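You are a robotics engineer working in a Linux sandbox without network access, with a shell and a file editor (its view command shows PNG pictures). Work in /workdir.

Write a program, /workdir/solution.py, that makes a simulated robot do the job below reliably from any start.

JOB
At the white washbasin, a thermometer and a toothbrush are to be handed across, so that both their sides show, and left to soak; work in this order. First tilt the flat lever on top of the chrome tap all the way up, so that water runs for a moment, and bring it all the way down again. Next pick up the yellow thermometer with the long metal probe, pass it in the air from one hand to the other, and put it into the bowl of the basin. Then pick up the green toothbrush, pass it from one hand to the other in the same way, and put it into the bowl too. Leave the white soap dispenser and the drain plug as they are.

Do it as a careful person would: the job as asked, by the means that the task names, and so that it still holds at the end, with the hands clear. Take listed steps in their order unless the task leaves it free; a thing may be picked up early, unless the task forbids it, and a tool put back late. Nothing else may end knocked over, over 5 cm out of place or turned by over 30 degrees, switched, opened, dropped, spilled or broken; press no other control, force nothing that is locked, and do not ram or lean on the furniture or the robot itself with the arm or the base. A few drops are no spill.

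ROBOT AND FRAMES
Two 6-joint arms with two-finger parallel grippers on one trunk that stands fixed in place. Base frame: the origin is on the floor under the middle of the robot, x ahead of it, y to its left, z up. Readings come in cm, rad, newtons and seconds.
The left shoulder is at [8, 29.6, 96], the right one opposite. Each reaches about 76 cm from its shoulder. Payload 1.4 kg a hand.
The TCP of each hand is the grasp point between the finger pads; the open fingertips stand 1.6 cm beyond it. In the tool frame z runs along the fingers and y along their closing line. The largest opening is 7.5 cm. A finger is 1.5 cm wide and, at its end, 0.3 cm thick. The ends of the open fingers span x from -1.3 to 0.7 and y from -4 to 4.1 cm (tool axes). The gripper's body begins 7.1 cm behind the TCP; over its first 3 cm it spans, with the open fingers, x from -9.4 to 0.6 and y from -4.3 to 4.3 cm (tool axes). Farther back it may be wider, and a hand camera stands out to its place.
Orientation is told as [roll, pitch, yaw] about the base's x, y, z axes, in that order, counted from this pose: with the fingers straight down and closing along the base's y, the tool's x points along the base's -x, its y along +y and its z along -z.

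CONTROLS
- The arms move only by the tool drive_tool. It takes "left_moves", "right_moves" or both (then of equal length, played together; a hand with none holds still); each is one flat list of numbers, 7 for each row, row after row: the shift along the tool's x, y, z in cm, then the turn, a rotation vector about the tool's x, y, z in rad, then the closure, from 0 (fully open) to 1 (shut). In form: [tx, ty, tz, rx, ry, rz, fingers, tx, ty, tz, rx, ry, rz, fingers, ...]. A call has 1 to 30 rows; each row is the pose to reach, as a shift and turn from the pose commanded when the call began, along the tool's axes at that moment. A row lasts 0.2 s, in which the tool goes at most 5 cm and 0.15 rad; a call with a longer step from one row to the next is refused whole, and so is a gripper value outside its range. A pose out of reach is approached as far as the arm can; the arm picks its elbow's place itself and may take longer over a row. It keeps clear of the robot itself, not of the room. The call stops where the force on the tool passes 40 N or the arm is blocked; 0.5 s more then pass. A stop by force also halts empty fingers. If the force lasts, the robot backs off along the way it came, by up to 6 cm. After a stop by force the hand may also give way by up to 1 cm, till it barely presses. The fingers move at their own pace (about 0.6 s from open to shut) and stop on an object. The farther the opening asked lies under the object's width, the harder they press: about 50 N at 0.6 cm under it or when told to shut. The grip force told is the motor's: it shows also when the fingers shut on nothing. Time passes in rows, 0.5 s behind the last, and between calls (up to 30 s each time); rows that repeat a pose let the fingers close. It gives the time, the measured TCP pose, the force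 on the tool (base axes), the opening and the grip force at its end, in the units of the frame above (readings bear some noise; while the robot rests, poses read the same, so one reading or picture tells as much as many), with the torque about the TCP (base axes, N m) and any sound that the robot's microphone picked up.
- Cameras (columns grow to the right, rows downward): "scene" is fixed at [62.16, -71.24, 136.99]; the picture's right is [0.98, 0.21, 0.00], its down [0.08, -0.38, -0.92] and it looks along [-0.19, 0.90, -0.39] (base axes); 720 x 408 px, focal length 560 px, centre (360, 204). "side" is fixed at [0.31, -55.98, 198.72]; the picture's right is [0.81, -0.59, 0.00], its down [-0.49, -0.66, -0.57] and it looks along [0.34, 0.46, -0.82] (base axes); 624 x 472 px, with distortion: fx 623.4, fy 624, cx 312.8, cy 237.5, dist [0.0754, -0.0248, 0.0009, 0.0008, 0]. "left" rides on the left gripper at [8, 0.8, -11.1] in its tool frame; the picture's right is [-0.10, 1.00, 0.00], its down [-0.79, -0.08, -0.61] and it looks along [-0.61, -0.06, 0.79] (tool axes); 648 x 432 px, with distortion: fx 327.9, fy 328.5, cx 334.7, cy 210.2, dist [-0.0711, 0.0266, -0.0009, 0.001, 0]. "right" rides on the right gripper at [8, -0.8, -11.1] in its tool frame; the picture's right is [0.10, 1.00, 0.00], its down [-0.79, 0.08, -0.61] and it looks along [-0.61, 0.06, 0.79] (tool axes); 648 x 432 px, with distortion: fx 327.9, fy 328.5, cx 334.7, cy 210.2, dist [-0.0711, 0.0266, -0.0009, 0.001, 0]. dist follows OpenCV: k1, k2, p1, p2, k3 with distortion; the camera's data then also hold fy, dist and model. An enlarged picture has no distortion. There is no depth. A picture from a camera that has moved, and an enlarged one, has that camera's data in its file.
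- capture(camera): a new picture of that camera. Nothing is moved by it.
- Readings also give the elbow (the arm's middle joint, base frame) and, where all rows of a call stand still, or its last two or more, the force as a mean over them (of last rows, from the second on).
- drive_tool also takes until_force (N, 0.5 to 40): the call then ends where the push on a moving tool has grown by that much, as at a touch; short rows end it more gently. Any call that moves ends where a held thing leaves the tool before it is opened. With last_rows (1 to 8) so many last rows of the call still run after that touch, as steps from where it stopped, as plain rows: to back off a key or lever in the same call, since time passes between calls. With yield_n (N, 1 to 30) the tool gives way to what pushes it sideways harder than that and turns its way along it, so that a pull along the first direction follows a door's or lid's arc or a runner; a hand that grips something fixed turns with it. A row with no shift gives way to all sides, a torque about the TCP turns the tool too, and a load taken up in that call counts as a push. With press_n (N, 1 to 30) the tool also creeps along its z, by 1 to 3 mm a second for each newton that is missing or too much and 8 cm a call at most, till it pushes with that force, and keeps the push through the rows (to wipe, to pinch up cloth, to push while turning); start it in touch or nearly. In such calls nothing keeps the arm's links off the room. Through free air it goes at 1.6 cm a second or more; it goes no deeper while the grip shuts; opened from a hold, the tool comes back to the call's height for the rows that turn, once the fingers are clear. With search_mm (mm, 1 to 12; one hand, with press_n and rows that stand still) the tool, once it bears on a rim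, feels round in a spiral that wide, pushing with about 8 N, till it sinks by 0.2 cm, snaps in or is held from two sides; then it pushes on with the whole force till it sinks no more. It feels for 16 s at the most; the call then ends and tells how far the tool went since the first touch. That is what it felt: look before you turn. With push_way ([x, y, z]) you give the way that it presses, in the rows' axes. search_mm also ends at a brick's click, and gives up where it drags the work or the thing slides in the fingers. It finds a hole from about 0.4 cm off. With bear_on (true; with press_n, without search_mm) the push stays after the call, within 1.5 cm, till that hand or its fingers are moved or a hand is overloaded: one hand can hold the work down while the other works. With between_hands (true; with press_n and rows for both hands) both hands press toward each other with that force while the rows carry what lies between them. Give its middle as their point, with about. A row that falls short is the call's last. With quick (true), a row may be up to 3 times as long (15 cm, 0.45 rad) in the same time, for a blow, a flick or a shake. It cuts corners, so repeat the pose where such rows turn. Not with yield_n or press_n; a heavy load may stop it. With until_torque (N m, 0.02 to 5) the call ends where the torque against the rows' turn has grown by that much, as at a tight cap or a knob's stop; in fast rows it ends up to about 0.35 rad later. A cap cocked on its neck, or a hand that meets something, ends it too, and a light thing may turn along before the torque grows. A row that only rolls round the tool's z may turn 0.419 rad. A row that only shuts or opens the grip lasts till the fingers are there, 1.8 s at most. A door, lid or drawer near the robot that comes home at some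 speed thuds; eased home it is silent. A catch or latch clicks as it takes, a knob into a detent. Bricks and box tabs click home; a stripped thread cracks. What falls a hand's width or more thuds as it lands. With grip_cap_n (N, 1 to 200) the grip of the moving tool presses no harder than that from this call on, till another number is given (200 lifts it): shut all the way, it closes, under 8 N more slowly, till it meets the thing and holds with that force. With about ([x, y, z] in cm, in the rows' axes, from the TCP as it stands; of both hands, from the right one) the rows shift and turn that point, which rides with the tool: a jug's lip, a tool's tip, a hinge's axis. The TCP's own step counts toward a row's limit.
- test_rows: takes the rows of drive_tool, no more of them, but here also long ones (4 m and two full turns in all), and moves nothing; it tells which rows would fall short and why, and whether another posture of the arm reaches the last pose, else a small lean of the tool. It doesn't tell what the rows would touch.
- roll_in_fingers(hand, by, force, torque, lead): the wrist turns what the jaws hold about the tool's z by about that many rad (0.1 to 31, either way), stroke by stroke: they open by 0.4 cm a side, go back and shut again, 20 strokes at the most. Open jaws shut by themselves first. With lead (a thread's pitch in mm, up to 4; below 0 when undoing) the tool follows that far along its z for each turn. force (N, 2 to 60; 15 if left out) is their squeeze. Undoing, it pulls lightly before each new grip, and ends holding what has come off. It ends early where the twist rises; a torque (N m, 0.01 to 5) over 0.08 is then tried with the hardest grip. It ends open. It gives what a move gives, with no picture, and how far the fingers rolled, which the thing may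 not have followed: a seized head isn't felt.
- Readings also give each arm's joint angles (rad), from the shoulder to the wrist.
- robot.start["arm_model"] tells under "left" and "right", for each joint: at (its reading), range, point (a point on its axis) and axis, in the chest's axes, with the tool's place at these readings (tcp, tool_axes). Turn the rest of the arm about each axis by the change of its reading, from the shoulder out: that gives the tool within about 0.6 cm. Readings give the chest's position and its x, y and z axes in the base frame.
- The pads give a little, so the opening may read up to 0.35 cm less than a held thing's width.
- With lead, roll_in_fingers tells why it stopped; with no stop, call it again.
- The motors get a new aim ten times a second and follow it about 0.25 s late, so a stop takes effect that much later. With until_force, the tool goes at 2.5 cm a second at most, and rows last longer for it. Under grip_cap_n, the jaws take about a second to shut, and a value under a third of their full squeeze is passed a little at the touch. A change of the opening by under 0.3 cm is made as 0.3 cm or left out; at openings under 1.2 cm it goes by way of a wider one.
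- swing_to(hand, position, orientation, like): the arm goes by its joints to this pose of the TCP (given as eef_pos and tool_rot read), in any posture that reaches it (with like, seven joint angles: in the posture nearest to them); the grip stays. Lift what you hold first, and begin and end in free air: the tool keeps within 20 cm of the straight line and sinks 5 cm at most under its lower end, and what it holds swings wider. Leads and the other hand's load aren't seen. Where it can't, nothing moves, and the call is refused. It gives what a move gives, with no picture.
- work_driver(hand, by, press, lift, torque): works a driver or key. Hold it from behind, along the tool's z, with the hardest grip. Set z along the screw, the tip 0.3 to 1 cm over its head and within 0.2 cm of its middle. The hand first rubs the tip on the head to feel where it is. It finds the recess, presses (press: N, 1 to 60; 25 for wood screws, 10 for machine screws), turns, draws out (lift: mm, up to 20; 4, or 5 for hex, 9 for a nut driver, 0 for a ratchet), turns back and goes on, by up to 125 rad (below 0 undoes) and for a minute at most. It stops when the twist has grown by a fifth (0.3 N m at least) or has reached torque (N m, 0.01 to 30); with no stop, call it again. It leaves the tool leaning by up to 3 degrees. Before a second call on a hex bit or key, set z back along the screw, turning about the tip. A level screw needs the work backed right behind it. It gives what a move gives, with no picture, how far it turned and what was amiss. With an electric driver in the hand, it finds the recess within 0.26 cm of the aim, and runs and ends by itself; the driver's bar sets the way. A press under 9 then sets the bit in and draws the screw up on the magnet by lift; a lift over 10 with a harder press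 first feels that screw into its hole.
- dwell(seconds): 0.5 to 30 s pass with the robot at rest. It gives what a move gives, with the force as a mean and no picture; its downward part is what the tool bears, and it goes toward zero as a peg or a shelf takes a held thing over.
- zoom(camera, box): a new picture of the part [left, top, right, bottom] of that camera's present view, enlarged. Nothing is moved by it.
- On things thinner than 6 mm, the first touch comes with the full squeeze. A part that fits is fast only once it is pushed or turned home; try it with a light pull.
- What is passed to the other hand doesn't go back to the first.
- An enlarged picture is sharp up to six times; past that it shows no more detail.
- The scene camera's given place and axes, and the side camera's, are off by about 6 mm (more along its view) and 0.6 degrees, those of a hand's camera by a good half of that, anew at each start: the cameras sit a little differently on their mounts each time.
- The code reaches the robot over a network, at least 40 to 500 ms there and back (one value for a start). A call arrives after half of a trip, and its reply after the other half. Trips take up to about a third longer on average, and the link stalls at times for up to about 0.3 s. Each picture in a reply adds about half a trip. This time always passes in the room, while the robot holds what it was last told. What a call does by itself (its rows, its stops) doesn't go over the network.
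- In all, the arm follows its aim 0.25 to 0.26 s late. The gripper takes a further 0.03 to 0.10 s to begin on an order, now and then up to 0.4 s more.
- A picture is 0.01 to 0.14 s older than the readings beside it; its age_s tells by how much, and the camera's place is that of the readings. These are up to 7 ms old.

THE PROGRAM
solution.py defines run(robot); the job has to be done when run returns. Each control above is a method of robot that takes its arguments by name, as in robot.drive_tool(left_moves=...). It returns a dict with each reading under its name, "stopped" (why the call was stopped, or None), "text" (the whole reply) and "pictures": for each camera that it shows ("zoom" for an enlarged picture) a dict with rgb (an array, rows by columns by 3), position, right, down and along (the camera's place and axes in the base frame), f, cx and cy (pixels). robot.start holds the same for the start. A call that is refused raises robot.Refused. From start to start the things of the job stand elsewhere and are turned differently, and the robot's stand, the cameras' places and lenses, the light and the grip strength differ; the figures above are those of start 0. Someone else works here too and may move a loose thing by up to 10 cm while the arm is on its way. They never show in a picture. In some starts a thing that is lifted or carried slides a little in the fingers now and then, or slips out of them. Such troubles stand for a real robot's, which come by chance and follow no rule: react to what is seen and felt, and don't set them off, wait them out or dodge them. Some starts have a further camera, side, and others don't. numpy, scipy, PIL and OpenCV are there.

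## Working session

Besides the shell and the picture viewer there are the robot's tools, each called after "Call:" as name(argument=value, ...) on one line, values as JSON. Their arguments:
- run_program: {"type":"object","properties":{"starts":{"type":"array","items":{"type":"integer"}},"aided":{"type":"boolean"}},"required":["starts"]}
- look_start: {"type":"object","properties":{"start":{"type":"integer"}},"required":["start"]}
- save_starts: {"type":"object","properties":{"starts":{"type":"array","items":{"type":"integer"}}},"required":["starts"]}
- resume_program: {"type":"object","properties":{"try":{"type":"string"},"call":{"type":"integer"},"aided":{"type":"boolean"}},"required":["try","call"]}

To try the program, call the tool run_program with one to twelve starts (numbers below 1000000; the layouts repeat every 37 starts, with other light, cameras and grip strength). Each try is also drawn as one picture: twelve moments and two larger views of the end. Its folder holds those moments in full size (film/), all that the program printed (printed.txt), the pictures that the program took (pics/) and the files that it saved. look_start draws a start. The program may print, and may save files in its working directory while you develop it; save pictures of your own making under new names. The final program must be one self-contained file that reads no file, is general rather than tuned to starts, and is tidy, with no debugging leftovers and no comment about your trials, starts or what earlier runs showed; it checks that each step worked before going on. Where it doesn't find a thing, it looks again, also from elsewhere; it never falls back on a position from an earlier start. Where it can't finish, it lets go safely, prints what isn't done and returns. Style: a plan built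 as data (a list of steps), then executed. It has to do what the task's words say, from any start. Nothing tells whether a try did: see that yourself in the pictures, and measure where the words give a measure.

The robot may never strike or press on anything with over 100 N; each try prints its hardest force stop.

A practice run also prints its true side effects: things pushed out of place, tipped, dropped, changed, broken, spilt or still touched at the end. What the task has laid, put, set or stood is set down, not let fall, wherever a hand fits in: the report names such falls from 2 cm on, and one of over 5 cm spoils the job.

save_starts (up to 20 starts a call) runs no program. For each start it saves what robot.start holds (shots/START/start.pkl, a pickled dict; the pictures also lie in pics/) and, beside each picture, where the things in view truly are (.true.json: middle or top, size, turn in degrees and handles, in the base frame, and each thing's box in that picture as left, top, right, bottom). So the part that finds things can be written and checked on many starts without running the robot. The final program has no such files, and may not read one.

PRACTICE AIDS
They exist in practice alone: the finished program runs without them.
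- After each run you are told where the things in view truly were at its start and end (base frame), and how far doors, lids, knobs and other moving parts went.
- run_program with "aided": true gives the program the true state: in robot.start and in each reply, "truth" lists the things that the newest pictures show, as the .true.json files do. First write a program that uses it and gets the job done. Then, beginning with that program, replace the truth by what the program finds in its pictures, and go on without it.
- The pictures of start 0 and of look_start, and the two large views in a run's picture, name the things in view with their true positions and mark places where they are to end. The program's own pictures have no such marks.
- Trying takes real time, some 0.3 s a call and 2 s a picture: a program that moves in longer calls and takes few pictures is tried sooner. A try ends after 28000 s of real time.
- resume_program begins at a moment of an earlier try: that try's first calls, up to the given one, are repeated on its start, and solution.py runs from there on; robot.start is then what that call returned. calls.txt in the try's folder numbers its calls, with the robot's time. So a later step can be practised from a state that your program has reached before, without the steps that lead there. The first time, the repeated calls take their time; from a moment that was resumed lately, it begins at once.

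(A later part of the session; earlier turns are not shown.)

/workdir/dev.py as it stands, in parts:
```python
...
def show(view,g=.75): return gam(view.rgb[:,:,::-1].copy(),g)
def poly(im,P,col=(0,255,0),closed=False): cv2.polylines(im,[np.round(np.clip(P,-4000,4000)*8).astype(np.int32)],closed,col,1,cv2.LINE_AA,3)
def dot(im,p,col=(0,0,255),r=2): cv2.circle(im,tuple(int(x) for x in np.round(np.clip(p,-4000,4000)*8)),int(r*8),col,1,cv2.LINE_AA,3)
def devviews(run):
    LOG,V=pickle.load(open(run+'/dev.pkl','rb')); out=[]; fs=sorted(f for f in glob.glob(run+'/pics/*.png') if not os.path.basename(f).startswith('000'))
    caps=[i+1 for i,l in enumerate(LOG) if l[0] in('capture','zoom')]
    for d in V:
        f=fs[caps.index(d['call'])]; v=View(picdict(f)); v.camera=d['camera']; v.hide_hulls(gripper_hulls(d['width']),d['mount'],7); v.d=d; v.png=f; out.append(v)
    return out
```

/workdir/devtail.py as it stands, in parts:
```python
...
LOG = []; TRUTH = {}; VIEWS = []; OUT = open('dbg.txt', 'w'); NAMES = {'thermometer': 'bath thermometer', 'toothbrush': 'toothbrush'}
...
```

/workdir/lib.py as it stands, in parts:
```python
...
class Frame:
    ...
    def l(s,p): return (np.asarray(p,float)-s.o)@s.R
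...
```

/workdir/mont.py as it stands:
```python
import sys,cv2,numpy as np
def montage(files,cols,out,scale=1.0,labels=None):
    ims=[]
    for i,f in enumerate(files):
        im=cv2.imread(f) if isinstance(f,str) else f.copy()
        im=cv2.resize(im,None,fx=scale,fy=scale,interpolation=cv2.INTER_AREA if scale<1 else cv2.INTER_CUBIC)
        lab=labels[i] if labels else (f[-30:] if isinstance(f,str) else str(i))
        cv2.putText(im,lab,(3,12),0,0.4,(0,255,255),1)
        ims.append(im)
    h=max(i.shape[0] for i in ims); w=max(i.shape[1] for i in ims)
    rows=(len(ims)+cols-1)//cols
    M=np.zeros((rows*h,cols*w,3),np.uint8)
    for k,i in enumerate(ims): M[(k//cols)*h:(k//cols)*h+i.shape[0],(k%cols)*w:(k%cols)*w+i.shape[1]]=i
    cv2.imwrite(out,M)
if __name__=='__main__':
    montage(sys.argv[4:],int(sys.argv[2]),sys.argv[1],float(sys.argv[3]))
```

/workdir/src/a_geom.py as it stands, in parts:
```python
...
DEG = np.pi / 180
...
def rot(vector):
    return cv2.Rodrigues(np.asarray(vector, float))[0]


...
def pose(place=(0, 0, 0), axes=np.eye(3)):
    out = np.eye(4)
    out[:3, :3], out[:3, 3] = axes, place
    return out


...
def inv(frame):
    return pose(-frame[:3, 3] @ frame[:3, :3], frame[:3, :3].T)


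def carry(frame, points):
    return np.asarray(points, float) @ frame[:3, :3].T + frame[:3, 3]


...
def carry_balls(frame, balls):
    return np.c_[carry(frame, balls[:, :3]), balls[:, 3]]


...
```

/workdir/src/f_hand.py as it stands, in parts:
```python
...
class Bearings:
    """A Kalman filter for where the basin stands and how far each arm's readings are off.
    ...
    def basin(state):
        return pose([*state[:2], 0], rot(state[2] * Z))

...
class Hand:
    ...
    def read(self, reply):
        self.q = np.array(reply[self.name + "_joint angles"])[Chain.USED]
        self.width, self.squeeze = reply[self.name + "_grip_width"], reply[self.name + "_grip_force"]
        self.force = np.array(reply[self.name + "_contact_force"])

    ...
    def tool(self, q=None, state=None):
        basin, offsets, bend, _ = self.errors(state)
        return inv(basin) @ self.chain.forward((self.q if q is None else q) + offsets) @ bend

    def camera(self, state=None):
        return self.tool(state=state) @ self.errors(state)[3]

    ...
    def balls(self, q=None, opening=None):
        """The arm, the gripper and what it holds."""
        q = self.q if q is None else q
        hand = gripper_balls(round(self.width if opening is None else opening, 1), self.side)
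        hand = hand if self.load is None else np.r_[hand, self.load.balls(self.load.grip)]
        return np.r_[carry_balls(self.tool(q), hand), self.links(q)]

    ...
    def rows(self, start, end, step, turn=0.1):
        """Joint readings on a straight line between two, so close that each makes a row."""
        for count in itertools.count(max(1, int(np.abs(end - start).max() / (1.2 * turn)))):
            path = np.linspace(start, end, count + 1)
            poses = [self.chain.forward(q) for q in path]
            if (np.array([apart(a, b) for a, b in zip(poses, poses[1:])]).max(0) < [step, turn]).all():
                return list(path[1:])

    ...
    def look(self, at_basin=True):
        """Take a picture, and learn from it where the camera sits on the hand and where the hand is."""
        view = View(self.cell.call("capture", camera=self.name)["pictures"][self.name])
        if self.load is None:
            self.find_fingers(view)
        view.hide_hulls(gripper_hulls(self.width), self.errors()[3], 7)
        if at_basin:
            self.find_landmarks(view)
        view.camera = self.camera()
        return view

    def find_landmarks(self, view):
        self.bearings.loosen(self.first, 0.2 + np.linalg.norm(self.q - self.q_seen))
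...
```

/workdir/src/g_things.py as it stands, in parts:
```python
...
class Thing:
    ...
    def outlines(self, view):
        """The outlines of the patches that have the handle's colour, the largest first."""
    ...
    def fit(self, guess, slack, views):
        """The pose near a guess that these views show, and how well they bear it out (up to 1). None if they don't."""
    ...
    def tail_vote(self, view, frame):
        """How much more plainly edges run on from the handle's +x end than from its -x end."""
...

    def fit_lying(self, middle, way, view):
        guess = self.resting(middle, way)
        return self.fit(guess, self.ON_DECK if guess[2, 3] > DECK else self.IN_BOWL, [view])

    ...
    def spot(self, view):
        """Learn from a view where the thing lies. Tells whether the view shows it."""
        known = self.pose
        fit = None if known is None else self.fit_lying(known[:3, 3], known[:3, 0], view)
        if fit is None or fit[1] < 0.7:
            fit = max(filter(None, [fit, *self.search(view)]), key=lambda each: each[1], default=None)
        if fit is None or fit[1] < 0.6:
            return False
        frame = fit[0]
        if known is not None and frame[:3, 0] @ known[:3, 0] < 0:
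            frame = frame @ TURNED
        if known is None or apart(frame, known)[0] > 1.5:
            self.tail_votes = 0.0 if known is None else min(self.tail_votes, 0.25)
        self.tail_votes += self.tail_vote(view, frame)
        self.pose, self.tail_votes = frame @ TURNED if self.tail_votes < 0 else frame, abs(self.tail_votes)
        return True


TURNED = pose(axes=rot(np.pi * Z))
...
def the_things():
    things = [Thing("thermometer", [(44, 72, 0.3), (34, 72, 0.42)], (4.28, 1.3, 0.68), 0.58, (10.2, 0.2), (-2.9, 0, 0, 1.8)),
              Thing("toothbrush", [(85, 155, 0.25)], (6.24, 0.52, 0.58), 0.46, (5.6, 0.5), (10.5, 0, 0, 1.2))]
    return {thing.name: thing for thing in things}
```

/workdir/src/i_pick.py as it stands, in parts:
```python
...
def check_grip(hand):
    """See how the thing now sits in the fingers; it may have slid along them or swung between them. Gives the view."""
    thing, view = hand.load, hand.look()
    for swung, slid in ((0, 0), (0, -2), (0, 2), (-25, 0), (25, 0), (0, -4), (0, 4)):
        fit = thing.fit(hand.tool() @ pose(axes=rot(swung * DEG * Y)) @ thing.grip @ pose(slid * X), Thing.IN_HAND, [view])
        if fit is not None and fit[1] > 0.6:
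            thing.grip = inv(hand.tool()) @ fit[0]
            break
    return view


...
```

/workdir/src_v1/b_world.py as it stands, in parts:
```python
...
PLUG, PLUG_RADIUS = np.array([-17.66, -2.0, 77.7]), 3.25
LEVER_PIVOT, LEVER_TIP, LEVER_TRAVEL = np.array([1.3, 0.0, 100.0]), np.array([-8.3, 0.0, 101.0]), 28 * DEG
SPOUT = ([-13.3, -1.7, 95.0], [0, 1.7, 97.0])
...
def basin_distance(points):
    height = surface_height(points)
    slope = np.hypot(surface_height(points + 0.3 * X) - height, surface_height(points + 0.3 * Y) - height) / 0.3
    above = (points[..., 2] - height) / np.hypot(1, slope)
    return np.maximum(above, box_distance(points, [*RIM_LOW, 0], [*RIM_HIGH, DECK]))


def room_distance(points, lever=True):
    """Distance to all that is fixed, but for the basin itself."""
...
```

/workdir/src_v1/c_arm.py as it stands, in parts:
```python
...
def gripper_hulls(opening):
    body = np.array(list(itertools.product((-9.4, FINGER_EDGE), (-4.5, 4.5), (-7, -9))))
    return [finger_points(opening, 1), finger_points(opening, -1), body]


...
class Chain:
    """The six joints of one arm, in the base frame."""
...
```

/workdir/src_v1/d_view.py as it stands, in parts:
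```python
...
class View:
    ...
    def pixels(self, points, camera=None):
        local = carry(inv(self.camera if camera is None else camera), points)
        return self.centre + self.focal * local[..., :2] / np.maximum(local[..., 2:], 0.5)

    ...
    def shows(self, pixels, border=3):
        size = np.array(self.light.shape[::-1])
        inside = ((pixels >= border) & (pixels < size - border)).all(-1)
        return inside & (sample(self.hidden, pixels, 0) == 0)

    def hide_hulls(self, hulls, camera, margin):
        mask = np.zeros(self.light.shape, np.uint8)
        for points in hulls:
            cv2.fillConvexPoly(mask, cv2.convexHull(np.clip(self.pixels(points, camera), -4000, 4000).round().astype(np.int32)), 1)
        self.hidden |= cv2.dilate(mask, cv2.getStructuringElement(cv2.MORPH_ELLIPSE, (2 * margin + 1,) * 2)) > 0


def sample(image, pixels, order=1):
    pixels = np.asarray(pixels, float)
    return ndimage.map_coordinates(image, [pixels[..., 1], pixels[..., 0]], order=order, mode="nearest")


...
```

```bash
cd /workdir && cat > t33.py <<'E'
"""t33.py RUNS: least modelled clearance of the links at the calls' ends, and reports of leaning"""
from dev import *
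import sys
for run in sys.argv[1:]:
    s=int(run.split('start')[1]); LOG,V=pickle.load(open(run+'/dev.pkl','rb')); st=pickle.load(open(f'shots/{s%37}/start.pkl','rb'))
    for h,first in (('left',3),('right',18)):
        ch=Chain(st['arm_model'][h],pose(st['chest position'],np.array(st['chest axes']).T)); rows=[]
        for i,(c,arg,r,state,_) in enumerate(LOG):
            if h+'_moves' in arg and i>3:
                q=np.array(r[h+'_joint angles'])[Chain.USED]; l=carry_balls(inv(Bearings.basin(state)),ch.balls(q+state[first:first+6]))
                d=np.minimum(basin_distance(l[:,:3]),room_distance(l[:,:3]))-l[:,3]; k=d.argmin()
                rows.append((d[k],i+1,k,l[k],'LEANT' if 'leant' in r['text'] else ''))
        rows.sort(key=lambda r:r[0]); print(run,h,[f'{r[0]:.1f} c{r[1]} b{r[2]} {r[3][:3].round()} {r[4]}' for r in rows[:2]+[r for r in rows if r[4]][-2:]])
E
python3 t33.py runs/012_* runs/011_*; ls runs/012_start56/film; sed -n 40,50p runs/012_start56/calls.txt
```

```text
runs/012_start101 left ['-0.2 c23 b11 [ -8.  30. 121.] ', '1.4 c32 b13 [  0.  17. 107.] ']
runs/012_start101 right ['2.2 c61 b13 [-18.   6.  98.] ', '2.4 c62 b13 [-18.   7.  96.] ']
runs/012_start16 left ['-0.1 c23 b11 [ -9.  30. 121.] ', '0.8 c32 b13 [  1.  15. 107.] ']
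runs/012_start16 right ['3.8 c53 b13 [-20.  -6.  99.] ', '3.8 c57 b13 [-20.  -6.  97.] ']
runs/012_start50 left ['0.2 c23 b11 [ -9.  30. 120.] ', '2.1 c32 b13 [ -1.  14. 107.] ']
runs/012_start50 right ['2.1 c94 b13 [-11.   8.  98.] ', '2.2 c95 b13 [-11.   8.  98.] ']
runs/012_start51 left ['0.0 c24 b11 [ -9.  30. 121.] ', '2.0 c34 b13 [ -0.   9. 108.] ']
runs/012_start51 right ['1.2 c98 b13 [-8.  7. 98.] ', '1.3 c96 b13 [-9.  7. 99.] ']
runs/012_start52 left ['-0.7 c24 b11 [ -8.  30. 121.] ', '1.2 c31 b13 [  0.  27. 107.] ']
runs/012_start52 right ['1.2 c113 b13 [-15.   7.  96.] ', '1.2 c112 b13 [-15.   7.  97.] ']
runs/012_start56 left ['-0.1 c23 b11 [ -8.  30. 121.] ', '1.6 c67 b13 [  0.  16. 110.] ', '3.8 c50 b13 [ -8.  30. 115.] LEANT', '4.3 c48 b11 [-13.  34.  93.] LEANT']
runs/012_start56 right ['-0.1 c43 b11 [-40.  -4.  90.] LEANT', '-0.1 c46 b11 [-40.  -4.  90.] LEANT', '-0.1 c49 b11 [-40.  -4.  90.] LEANT', '-0.1 c42 b11 [-40.  -4.  90.] LEANT']
runs/012_start61 left ['-0.6 c26 b11 [ -8.  30. 121.] ', '1.6 c34 b13 [  0.  18. 107.] ']
runs/012_start61 right ['1.8 c98 b13 [-9.  8. 98.] ', '1.8 c97 b13 [-9.  8. 98.] ']
runs/012_start64 left ['-0.1 c23 b11 [ -8.  30. 121.] ', '1.4 c33 b13 [  0.  17. 107.] ']
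runs/012_start64 right ['5.1 c70 b13 [-21.   7.  98.] ', '5.1 c69 b13 [-21.   8.  98.] ']
runs/012_start93 left ['0.0 c23 b11 [ -9.  30. 121.] ', '1.9 c48 b11 [-15.  27.  92.] ']
runs/012_start93 right ['1.0 c45 b11 [-40.  -4.  91.] ', '1.0 c47 b11 [-40.  -4.  91.] ']
runs/012_start98 left ['-0.6 c24 b11 [ -8.  30. 121.] ', '2.2 c31 b13 [ -1.  18. 107.] ']
runs/012_start98 right ['2.0 c94 b13 [-10.   8.  98.] ', '2.1 c93 b13 [-10.   8.  98.] ']
runs/011_start37 left ['-0.5 c24 b11 [ -8.  30. 121.] ', '2.3 c33 b13 [ -1.  11. 108.] ']
runs/011_start37 right ['1.5 c57 b13 [-19.  -1.  99.] ', '1.6 c59 b13 [-19.  -1.  98.] ']
runs/011_start39 left ['-0.4 c23 b11 [ -8.  30. 121.] ', '1.1 c32 b13 [  1.  11. 108.] ']
runs/011_start39 right ['2.2 c88 b13 [-12.   8.  99.] ', '2.3 c87 b13 [-11.   8.  99.] ']
runs/011_start40 left ['-0.2 c22 b11 [ -8.  30. 121.] ', '2.3 c32 b13 [ -1.  14. 110.] ']
runs/011_start40 right ['2.5 c96 b13 [-10.   8.  99.] ', '2.5 c95 b13 [-11.   8.  99.] ']
runs/011_start46 left ['0.1 c23 b11 [ -9.  30. 121.] ', '1.6 c31 b13 [ -0.  21. 107.] ']
runs/011_start46 right ['2.5 c56 b13 [-17.   7.  96.] ', '2.6 c55 b13 [-17.   7.  96.] ']
runs/011_start47 left ['-0.1 c23 b11 [ -8.  30. 121.] ', '1.6 c31 b13 [ -0.   9. 107.] ']
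runs/011_start47 right ['2.3 c86 b13 [-12.   8.  98.] ', '2.3 c87 b13 [-12.   8.  99.] ']
runs/011_start48 left ['-0.4 c22 b11 [ -8.  30. 121.] ', '1.1 c29 b13 [  1.  28. 107.] ']
runs/011_start48 right ['2.7 c50 b13 [-18.   7.  96.] ', '2.7 c51 b13 [-18.   7.  96.] ']
runs/011_start49 left ['-0.2 c23 b11 [ -8.  30. 121.] ', '2.5 c60 b13 [ -1.  15. 107.] ']
runs/011_start49 right ['2.1 c50 b13 [-17.   7.  98.] ', '2.1 c52 b13 [-17.   7.  96.] ']
runs/011_start55 left ['-0.3 c22 b11 [ -8.  30. 121.] ', '1.7 c30 b13 [ -0.  10. 107.] ']
runs/011_start55 right ['1.8 c85 b13 [-15.   7.  98.] ', '1.8 c84 b13 [-14.   7.  98.] ']
runs/011_start56 left ['-0.0 c22 b11 [ -8.  30. 121.] ', '2.2 c30 b13 [ -1.  16. 107.] ']
runs/011_start56 right ['11.9 c14 b12 [-22.   3. 110.] ', '11.9 c15 b12 [-22.   3. 110.] ']
runs/011_start60 left ['-0.1 c23 b11 [ -8.  30. 120.] ', '0.7 c28 b13 [  1.  21. 110.] ']
runs/011_start60 right ['2.2 c62 b13 [-18.   6.  96.] ', '2.2 c61 b13 [-18.   6.  95.] ']
runs/011_start64 left ['-0.1 c22 b11 [ -8.  30. 121.] ', '1.6 c29 b13 [  0.  18. 107.] ']
runs/011_start64 right ['2.4 c82 b11 [-39.  -5.  92.] ', '2.4 c85 b11 [-39.  -5.  92.] ']
runs/011_start72 left ['0.1 c22 b11 [ -9.  30. 121.] ', '2.2 c60 b13 [ -1.  22. 109.] ']
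runs/011_start72 right ['1.7 c53 b13 [-19.  -1.  97.] ', '1.7 c54 b13 [-19.  -1.  97.] ']
00_0s.png
01_19s.png
02_33s.png
03_55s.png
04_72s.png
05_99s.png
06_118s.png
07_153s.png
08_183s.png
09_224s.png
10_250s.png
11_297s.png
40 114.9 s drive_tool
41 115.4 s capture
42 118.1 s drive_tool
43 119.6 s drive_tool
44 121.0 s drive_tool
45 121.5 s capture
46 124.5 s drive_tool
47 126.5 s drive_tool
48 129.1 s drive_tool
49 130.9 s drive_tool
50 137.4 s drive_tool
```

```bash
cd /workdir && cat t21.py | head -50; cat > t34.py <<'E'
"""blue parts: hue/sat of the pixels whose rays pass near the spared ball"""
from dev import *
import sys
th=the_things()
for run in sys.argv[1:]:
    vs=devviews(run); out={n:[] for n in th}
    for k,v in enumerate(vs[:-1]):
        for n,t in th.items():
            p=vs[k+1].d['things'][n][0]
            if p is None or p[2,3]<85 or vs[k+1].d['call']>32: continue
            c=carry(p,t.spared[0,:3]+[0,0,.7]); px=v.pixels(c); dist=np.linalg.norm(c-v.camera[:3,3])
            if not v.shows(px[None])[0]: continue
            h,s,val=v.tints; r=int(1.6*330/dist); y,x=np.mgrid[-r:r+1,-r:r+1]; P=np.stack([x+px[0],y+px[1]],-1).reshape(-1,2)
            H,S,Vv=(sample(a,P,0) for a in (h,s,val)); b=(H>170)&(H<260)&(S>.15)
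            out[n].append(f'{dist:.0f}cm n{b.sum()} a{b.sum()*(dist/330)**2:.1f} h{np.median(H[b]) if b.any() else 0:.0f} s{np.percentile(S[b],70) if b.any() else 0:.2f}')
    for n in th: print(run[-7:],n[:5],' | '.join(out[n]))
E
python3 t34.py runs/012_start{16,50,51,61,98,101} runs/011_start{37,46,55,60}
```

```text
from dev import *
import sys
last=None
for s,k,png,cam,w,mount in pickle.load(open('views.pkl','rb')):
    v=View(picdict(png)); v.camera=cam; v.hide_hulls(gripper_hulls(w),mount,7); B=inv(truebasin(s)); T=lib.truth(s); line=f'{s} {k}'
    if s!=last or len(sys.argv)>1: th=the_things(); last=s
    for n,t in th.items():
        tt=T['bath thermometer' if n[1]=='h' else 'toothbrush']; c=carry(B,tt['centre']); a=B[:3,:3]@rot(tt['yaw']*DEG*Z)@X; t0=time.time(); r=t.spot(v)
        if not r: line+=' | none'+' '*34; continue
        f=t.pose; sg=np.sign(f[:3,0]@a); d=f[:3,3]-c; b=np.cross(Z,a); e=np.r_[d@a+(5.1 if n[1]=='h' else 2.9),d@b,f[2,3]-DECK-t.half[2],np.arcsin(f[:3,0]@b*sg)/DEG]
        line+=f' | {sg:+.0f} '+' '.join(f'{x:5.2f}' for x in e)+f' ; {t.tail_votes:.2f} {time.time()-t0:.1f}s'
    print(line)
start16 therm 52cm n30 a0.8 h219 s0.32 | 35cm n0 a0.0 h0 s0.00 | 54cm n31 a0.8 h219 s0.34 | 35cm n68 a0.8 h218 s0.54 | 24cm n132 a0.7 h223 s0.50
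start16 tooth 55cm n60 a1.7 h207 s0.31 | 57cm n63 a1.9 h206 s0.30
start50 therm 54cm n32 a0.9 h216 s0.38 | 36cm n0 a0.0 h0 s0.00 | 53cm n31 a0.8 h215 s0.38 | 33cm n93 a0.9 h218 s0.57 | 25cm n146 a0.8 h221 s0.55
start50 tooth 55cm n110 a3.0 h209 s0.33 | 54cm n91 a2.4 h208 s0.33 | 31cm n212 a1.8 h210 s0.26 | 21cm n565 a2.3 h208 s0.40
start51 therm 56cm n29 a0.8 h218 s0.35 | 39cm n0 a0.0 h0 s0.00 | 55cm n36 a1.0 h214 s0.41 | 31cm n109 a0.9 h220 s0.56 | 21cm n251 a1.0 h219 s0.62
start51 tooth 55cm n169 a4.6 h208 s0.27 | 53cm n105 a2.7 h209 s0.32 | 32cm n165 a1.6 h209 s0.25 | 23cm n659 a3.1 h211 s0.31 | 16cm n1811 a4.1 h208 s0.46
start61 therm 57cm n28 a0.8 h213 s0.34 | 40cm n31 a0.5 h220 s0.36 | 57cm n29 a0.9 h216 s0.34 | 30cm n120 a1.0 h218 s0.55 | 25cm n104 a0.6 h219 s0.53
start61 tooth 56cm n89 a2.5 h207 s0.30 | 55cm n73 a2.0 h207 s0.33 | 28cm n183 a1.3 h210 s0.35 | 12cm n2060 a2.9 h208 s0.44
start98 therm 58cm n28 a0.9 h218 s0.37 | 40cm n47 a0.7 h219 s0.43 | 57cm n28 a0.8 h218 s0.33 | 30cm n118 a1.0 h220 s0.56 | 25cm n107 a0.6 h221 s0.51
start98 tooth 56cm n54 a1.6 h208 s0.31 | 55cm n58 a1.6 h206 s0.30 | 28cm n206 a1.5 h209 s0.30 | 20cm n848 a3.0 h208 s0.45 | 12cm n1488 a2.0 h207 s0.44
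tart101 therm 60cm n4 a0.1 h220 s0.17 | 61cm n11 a0.4 h221 s0.27 | 30cm n116 a1.0 h219 s0.57 | 17cm n519 a1.4 h218 s0.65
tart101 tooth 51cm n77 a1.9 h207 s0.35 | 52cm n75 a1.9 h208 s0.35 | 33cm n67 a0.7 h210 s0.28 | 23cm n280 a1.3 h208 s0.40 | 21cm n332 a1.3 h208 s0.40
start37 therm 53cm n25 a0.6 h216 s0.39 | 37cm n0 a0.0 h0 s0.00 | 53cm n24 a0.6 h216 s0.40 | 30cm n106 a0.9 h218 s0.58 | 21cm n225 a0.9 h218 s0.59
start37 tooth 42cm n116 a1.9 h204 s0.37 | 44cm n115 a2.0 h204 s0.36
start46 therm 61cm n11 a0.4 h221 s0.26 | 60cm n4 a0.1 h215 s0.17 | 31cm n107 a0.9 h219 s0.57 | 19cm n281 a1.0 h217 s0.62
start46 tooth 55cm n75 a2.1 h206 s0.34 | 54cm n74 a2.0 h207 s0.35 | 30cm n101 a0.8 h209 s0.33 | 21cm n358 a1.4 h208 s0.42 | 20cm n267 a1.0 h206 s0.40
start55 therm 53cm n28 a0.7 h216 s0.34 | 35cm n0 a0.0 h0 s0.00 | 53cm n33 a0.8 h217 s0.35 | 46cm n45 a0.9 h219 s0.39 | 35cm n79 a0.9 h218 s0.58 | 21cm n208 a0.8 h221 s0.53
start55 tooth 49cm n121 a2.7 h207 s0.32 | 30cm n418 a3.5 h208 s0.38 | 49cm n120 a2.6 h209 s0.33 | 50cm n79 a1.8 h211 s0.22 | 39cm n99 a1.4 h208 s0.23
start60 therm 57cm n13 a0.4 h216 s0.31 | 56cm n18 a0.5 h218 s0.33 | 21cm n383 a1.6 h217 s0.69 | 18cm n324 a1.0 h217 s0.69
start60 tooth 60cm n29 a1.0 h205 s0.25 | 59cm n22 a0.7 h207 s0.24 | 15cm n1357 a2.8 h207 s0.44
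```

```bash
cd /workdir && cp -r src src_v2 && cat dry.py && python3 - <<'E'
import re
def sub(f,a,b,n=1):
    s=open(f).read(); assert s.count(a)>=1,(f,a); open(f,'w').write(s.replace(a,b,n))
# plug hides what is behind or under it
sub('src/f_hand.py','''        view.camera = self.camera()
        return view
''','''        view.camera = self.camera()
        view.hide_hulls([PLUG_CAP], view.camera, 6)
        return view
''')
sub('src/b_world.py','''LEVER_PIVOT,''','''PLUG_CAP = np.array([PLUG + rot(k * np.pi / 8 * Z) @ edge for k in range(16) for edge in (PLUG_RADIUS * X - 0.3 * Z, 2 * X + 0.7 * Z)])
LEVER_PIVOT,''')
# blue cue
sub('src/g_things.py','''    def fit_lying(self''','''    def blue_vote(self, view, frame):
        """How much more blue (in cm2) is seen where the button or the bristles belong than at the other end."""
        hue, saturation, _ = view.tints
        rays = view.rays(np.argwhere((np.abs(hue - 213) < 18) & (saturation > 0.25) & ~view.hidden)[:, ::-1])
        places = [carry(inv(view.camera) @ each, self.spared[0, :3]) for each in (frame, frame @ TURNED)]
        areas = [np.sum(np.linalg.norm(np.cross(rays, at), axis=1) < 1.7) * (at @ at) / np.prod(view.focal) for at in places]
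        return np.clip(np.subtract(*areas), -1, 1)

    def oriented(self, frame, vote):
        """The pose, or the pose turned end for end, as the votes so far have it."""
        votes = self.tail_votes + vote
        self.tail_votes = abs(votes)
        return frame @ TURNED if votes < 0 else frame

    def fit_lying(self''')
sub('src/g_things.py','''        self.tail_votes += self.tail_vote(view, frame)
        self.pose, self.tail_votes = frame @ TURNED if self.tail_votes < 0 else frame, abs(self.tail_votes)
''','''        self.pose = self.oriented(frame, self.tail_vote(view, frame) + self.blue_vote(view, frame))
''')
sub('src/i_pick.py','''            thing.grip = inv(hand.tool()) @ fit[0]
''','''            thing.grip = inv(hand.tool()) @ thing.oriented(fit[0], thing.blue_vote(view, fit[0]))
''')
sub('dev.py','''v.hide_hulls(gripper_hulls(d['width']),d['mount'],7);''','''v.hide_hulls(gripper_hulls(d['width']),d['mount'],7); v.hide_hulls([PLUG_CAP],v.camera,6);''')
E
cat > t35.py <<'E'
"""t35.py RUN a b [fresh]: spot on a run's pictures, against the truth"""
from dev import *
import sys
NAMES = {'thermometer': 'bath thermometer', 'toothbrush': 'toothbrush'}
def off(thing, frame, TRUTH):
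    t = TRUTH.get(NAMES[thing.name])
    if not t or 'basin tap collar' not in TRUTH or 'washbasin' not in TRUTH: return ''
    B = inv(pose([*TRUTH['basin tap collar']['centre'][:2], 0], rot(TRUTH['washbasin']['yaw'] * DEG * Z)))
    mid = carry(frame, thing.tail[0] / 2 * X); a = B[:3, :3] @ rot(t['yaw'] * DEG * Z) @ X
    return f"err {(mid - carry(B, t['centre'])).round(1)} yaw {np.degrees(np.arctan2(np.cross(a, frame[:3, 0])[2], a @ frame[:3, 0])):.0f}"
if __name__=='__main__':
    run=sys.argv[1]; a,b=int(sys.argv[2]),int(sys.argv[3]); th=the_things()
    for v in devviews(run):
        if not a<=v.d['call']<=b: continue
        if len(sys.argv)>4: th=the_things()
        line=f"{v.d['call']} {v.d['hand'][0]} z{v.d['tool'][2,3]:.0f}"
        for n,t in th.items():
            if v.d['things'][n][1] is not None: line+=' | held'; continue
            r=t.spot(v); line+=f" | {n[:5]} "+(f"{off(t,t.pose,v.d['truth'])} e{t.tail_vote(v,t.pose):.1f} b{t.blue_vote(v,t.pose):.1f}" if r else 'none')
        print(line)
E
python3 t35.py runs/012_start64 67 135 f; python3 t35.py runs/012_start52 40 50 f;  python3 t35.py runs/012_start52 79 90 f
```

```text
exec(open("/workdir/dev.py").read())
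import sys
class Fake:
    class Refused(Exception): pass
    def __init__(s,n): s.start=pickle.load(open(f'shots/{n}/start.pkl','rb'))
def drive(self,path,opening=None,push=None,rest=1):
    self.q=self.aim=list(path)[-1]; self.cell.rows+=len(list(path))
    if opening is not None: self.opening=opening; self.width=opening if opening>getattr(self.cell,'w',0)-0.6 else self.cell.w
    return True
Hand.drive=drive
def survey(hand,view=None): return list(hand.cell.things.values())
def check_grip(hand,at_basin=True): return True
Hand.look=lambda self,at_basin=True:None
Thing.fit=lambda self,g,s,v:(g,1)
Cell.call=lambda *a,**k:None
def setup(s):
    c=Cell(Fake(s)); B=truebasin(s); c.bearings.state[:]=0; c.bearings.state[:3]=B[0,3],B[1,3],np.arctan2(B[1,0],B[0,0]); c.bearings.found=True; c.rows=0; T=lib.truth(s); B=inv(B)
    for n,t in c.things.items():
        tt=T['bath thermometer' if n[1]=='h' else 'toothbrush']; a=B[:3,:3]@rot(tt['yaw']*DEG*Z)@X; t.pose=t.resting(carry(B,tt['centre'])-a*t.tail[0]/2,a)
    return c
def desc(g): return f'off {g[0,3]:4.1f} sg {np.sign(g[0,0]):+.0f} lean {np.arcsin(abs(g[0,2]))/DEG:.0f} roll {np.arcsin(g[2,1])/DEG:3.0f} turn {np.arcsin(g[0,1])/DEG:.0f}'
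OUT=[]
def spy(n,f):
    old=globals()[n]
    def g(*a):
        t0=time.time(); r=old(*a); OUT.append(f'{n[5:]} {time.time()-t0:.1f}s '+('None' if r is None else f(r,*a))); return r
    globals()[n]=g
spy('plan_pick',lambda r,c,t,h:f'{h.name[0]} {t.pose[:2,3].round(1)} {desc(r[0])} w{r[1]}')
spy('plan_pass',lambda r,c,t:f'{r[:3,3].round()}')
spy('plan_lay',lambda r,c,h:f'{carry(r,h.load.tail[0]/2*X).round(1)} {np.arctan2(r[1,0],r[0,0])/DEG:.0f} f{lowered(h,r)[1]:.1f}')
_t=Hand.travel
def travel(self,goal,*a,**k):
    r=_t(self,goal,*a,**k)
    if not r: OUT.append(f'FAIL {self.name} {goal[:3,3].round()} ik={self.solve(goal) is not None}')
    return r
Hand.travel=travel
def job(c,names=None):
    for n in names or c.things:
        c.w=2*c.things[n].half[1]
        try: pick_up(c,n); pass_across(c,n); lay_in_bowl(c,n)
        except Setback as e: OUT.append('STUCK '+str(e))
        print('   ',' | '.join(OUT)); OUT.clear()
if __name__=='__main__':
  for s in map(int,sys.argv[1:]):
    c=setup(s); print(s); find_basin(c); look_over(c); job(c,os.environ.get('N','').split()); stand_back(c)
67 r z82 | held | tooth err [ 0.6 -0.7 -0.1] yaw -2 e0.2 b1.0
72 r z85 | therm err [ 0.4 -0.5  0.1] yaw -1 e0.4 b0.0 | tooth err [ 0.7 -0.6  0. ] yaw -1 e0.2 b1.0
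76 l z82 | therm err [ 0.1 -0.6  0.3] yaw -0 e0.4 b0.1 | tooth err [ 0.5 -0.9  0. ] yaw 0 e0.2 b0.9
78 r z106 | therm none | tooth none
81 l z96 | therm none | tooth none
83 l z83 | therm err [-0.1 -0.7  0. ] yaw 0 e0.2 b0.0 | tooth err [ 0.1 -0.7 -0. ] yaw -0 e0.2 b0.8
85 r z106 | therm none | tooth none
88 l z96 | therm none | tooth none
90 l z83 | therm err [-0.2 -0.8  0.3] yaw -0 e0.5 b0.0 | tooth err [ 0.2 -1.1 -0.1] yaw 0 e0.9 b1.0
92 r z106 | therm none | tooth none
95 l z96 | therm none | tooth none
97 l z83 | therm err [-0.1 -1.   0.2] yaw -0 e0.5 b0.0 | tooth err [ 0.2 -1.   0. ] yaw -0 e0.3 b0.8
99 l z82 | therm err [-0.2 -1.   0.2] yaw -0 e0.3 b0.1 | tooth err [ 0.1 -0.8  0.1] yaw -0 e0.2 b0.8
101 r z106 | therm none | tooth none
104 l z96 | therm none | tooth none
106 l z83 | therm err [-0.2 -0.7  0.1] yaw -0 e0.2 b0.0 | tooth err [ 0.1 -0.8 -0.1] yaw -0 e0.3 b0.9
110 l z82 | therm none | tooth none
112 r z106 | therm none | tooth none
115 l z96 | therm none | tooth none
117 l z83 | therm err [-0.2 -0.7  0.2] yaw 0 e0.2 b0.0 | tooth err [ 0.1 -0.8 -0. ] yaw -0 e0.3 b0.8
119 l z82 | therm err [-0.2 -0.9  0.2] yaw -0 e0.3 b0.0 | tooth err [ 0.  -0.8  0.1] yaw -0 e0.2 b0.8
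121 r z106 | therm none | tooth none
124 l z96 | therm none | tooth none
126 l z83 | therm err [-0.3 -0.7  0.1] yaw -0 e0.2 b0.0 | tooth err [ 0.  -0.7 -0. ] yaw -0 e0.3 b0.9
128 r z106 | therm none | tooth none
131 l z96 | therm none | tooth none
133 l z84 | therm err [-0.3 -0.7  0.2] yaw -0 e0.5 b0.0 | tooth err [ 0.  -0.8 -0. ] yaw -0 e1.1 b1.0
135 r z106 | therm none | tooth none
40 r z106 | therm none | tooth err [ 0.7  0.  -0.5] yaw -3 e0.8 b0.7
42 l z96 | therm err [-2.6  9.1  1.1] yaw 175 e0.0 b0.0 | tooth err [ 0.1 -0.7 -0.3] yaw -0 e0.4 b0.7
44 l z83 | therm err [-0.2 -0.2  0.3] yaw 0 e0.2 b0.9 | tooth none
46 l z83 | therm err [-0.  -0.2  0.1] yaw -0 e0.2 b0.9 | tooth none
48 l z83 | therm err [ 0.  -0.   0.2] yaw 0 e0.2 b1.0 | tooth none
50 l z81 | therm err [ 0.1 -0.1  0.3] yaw 0 e0.2 b0.9 | tooth none
79 r z84 | therm err [ 0.3 -0.7 -0.5] yaw -0 e0.1 b0.0 | tooth none
83 l z93 | therm err [-0.6 -0.4 -0.1] yaw 0 e0.5 b0.0 | tooth err [ 0.   0.  -0.3] yaw -1 e0.7 b1.0
87 l z90 | therm err [-0.5 -0.5 -0.1] yaw 0 e0.5 b0.0 | tooth err [ 0.1 -0.1 -0.3] yaw -1 e0.5 b1.0
```

```bash
cd /workdir && cat > hv.py <<'E'
"""hv.py RUN calls: pictures with the hidden parts shaded"""
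from dev import *
import sys
run=sys.argv[1]; want=[int(a) for a in sys.argv[2:]]; ims=[]; L=[]
for v in devviews(run):
    if v.d['call'] not in want: continue
    im=show(v); im[v.hidden]=im[v.hidden]*[.6,.6,1]; th=the_things()
    for n,t in th.items():
        for o in t.outlines(v):
            for p in o[::3]: dot(im,p,(255,0,0),.4)
        if t.spot(v):
            a,b,c=t.half
            for z in (-c,c): poly(im,v.pixels(carry(t.pose,[[-a,-b,z],[a,-b,z],[a,b,z],[-a,b,z]])),(255,255,0),True)
            poly(im,v.pixels(carry(t.pose,[[a,0,0],[a+t.tail[0],0,0]])),(255,255,0))
    ims.append(im); L.append(f"{v.d['call']} {v.d['hand']}")
montage(ims,3 if len(ims)>4 else 2,'v/a.png',.85 if len(ims)>4 else 1,L)
E
python3 hv.py runs/012_start64 78 81 110 119
```

```text
(no output)
```

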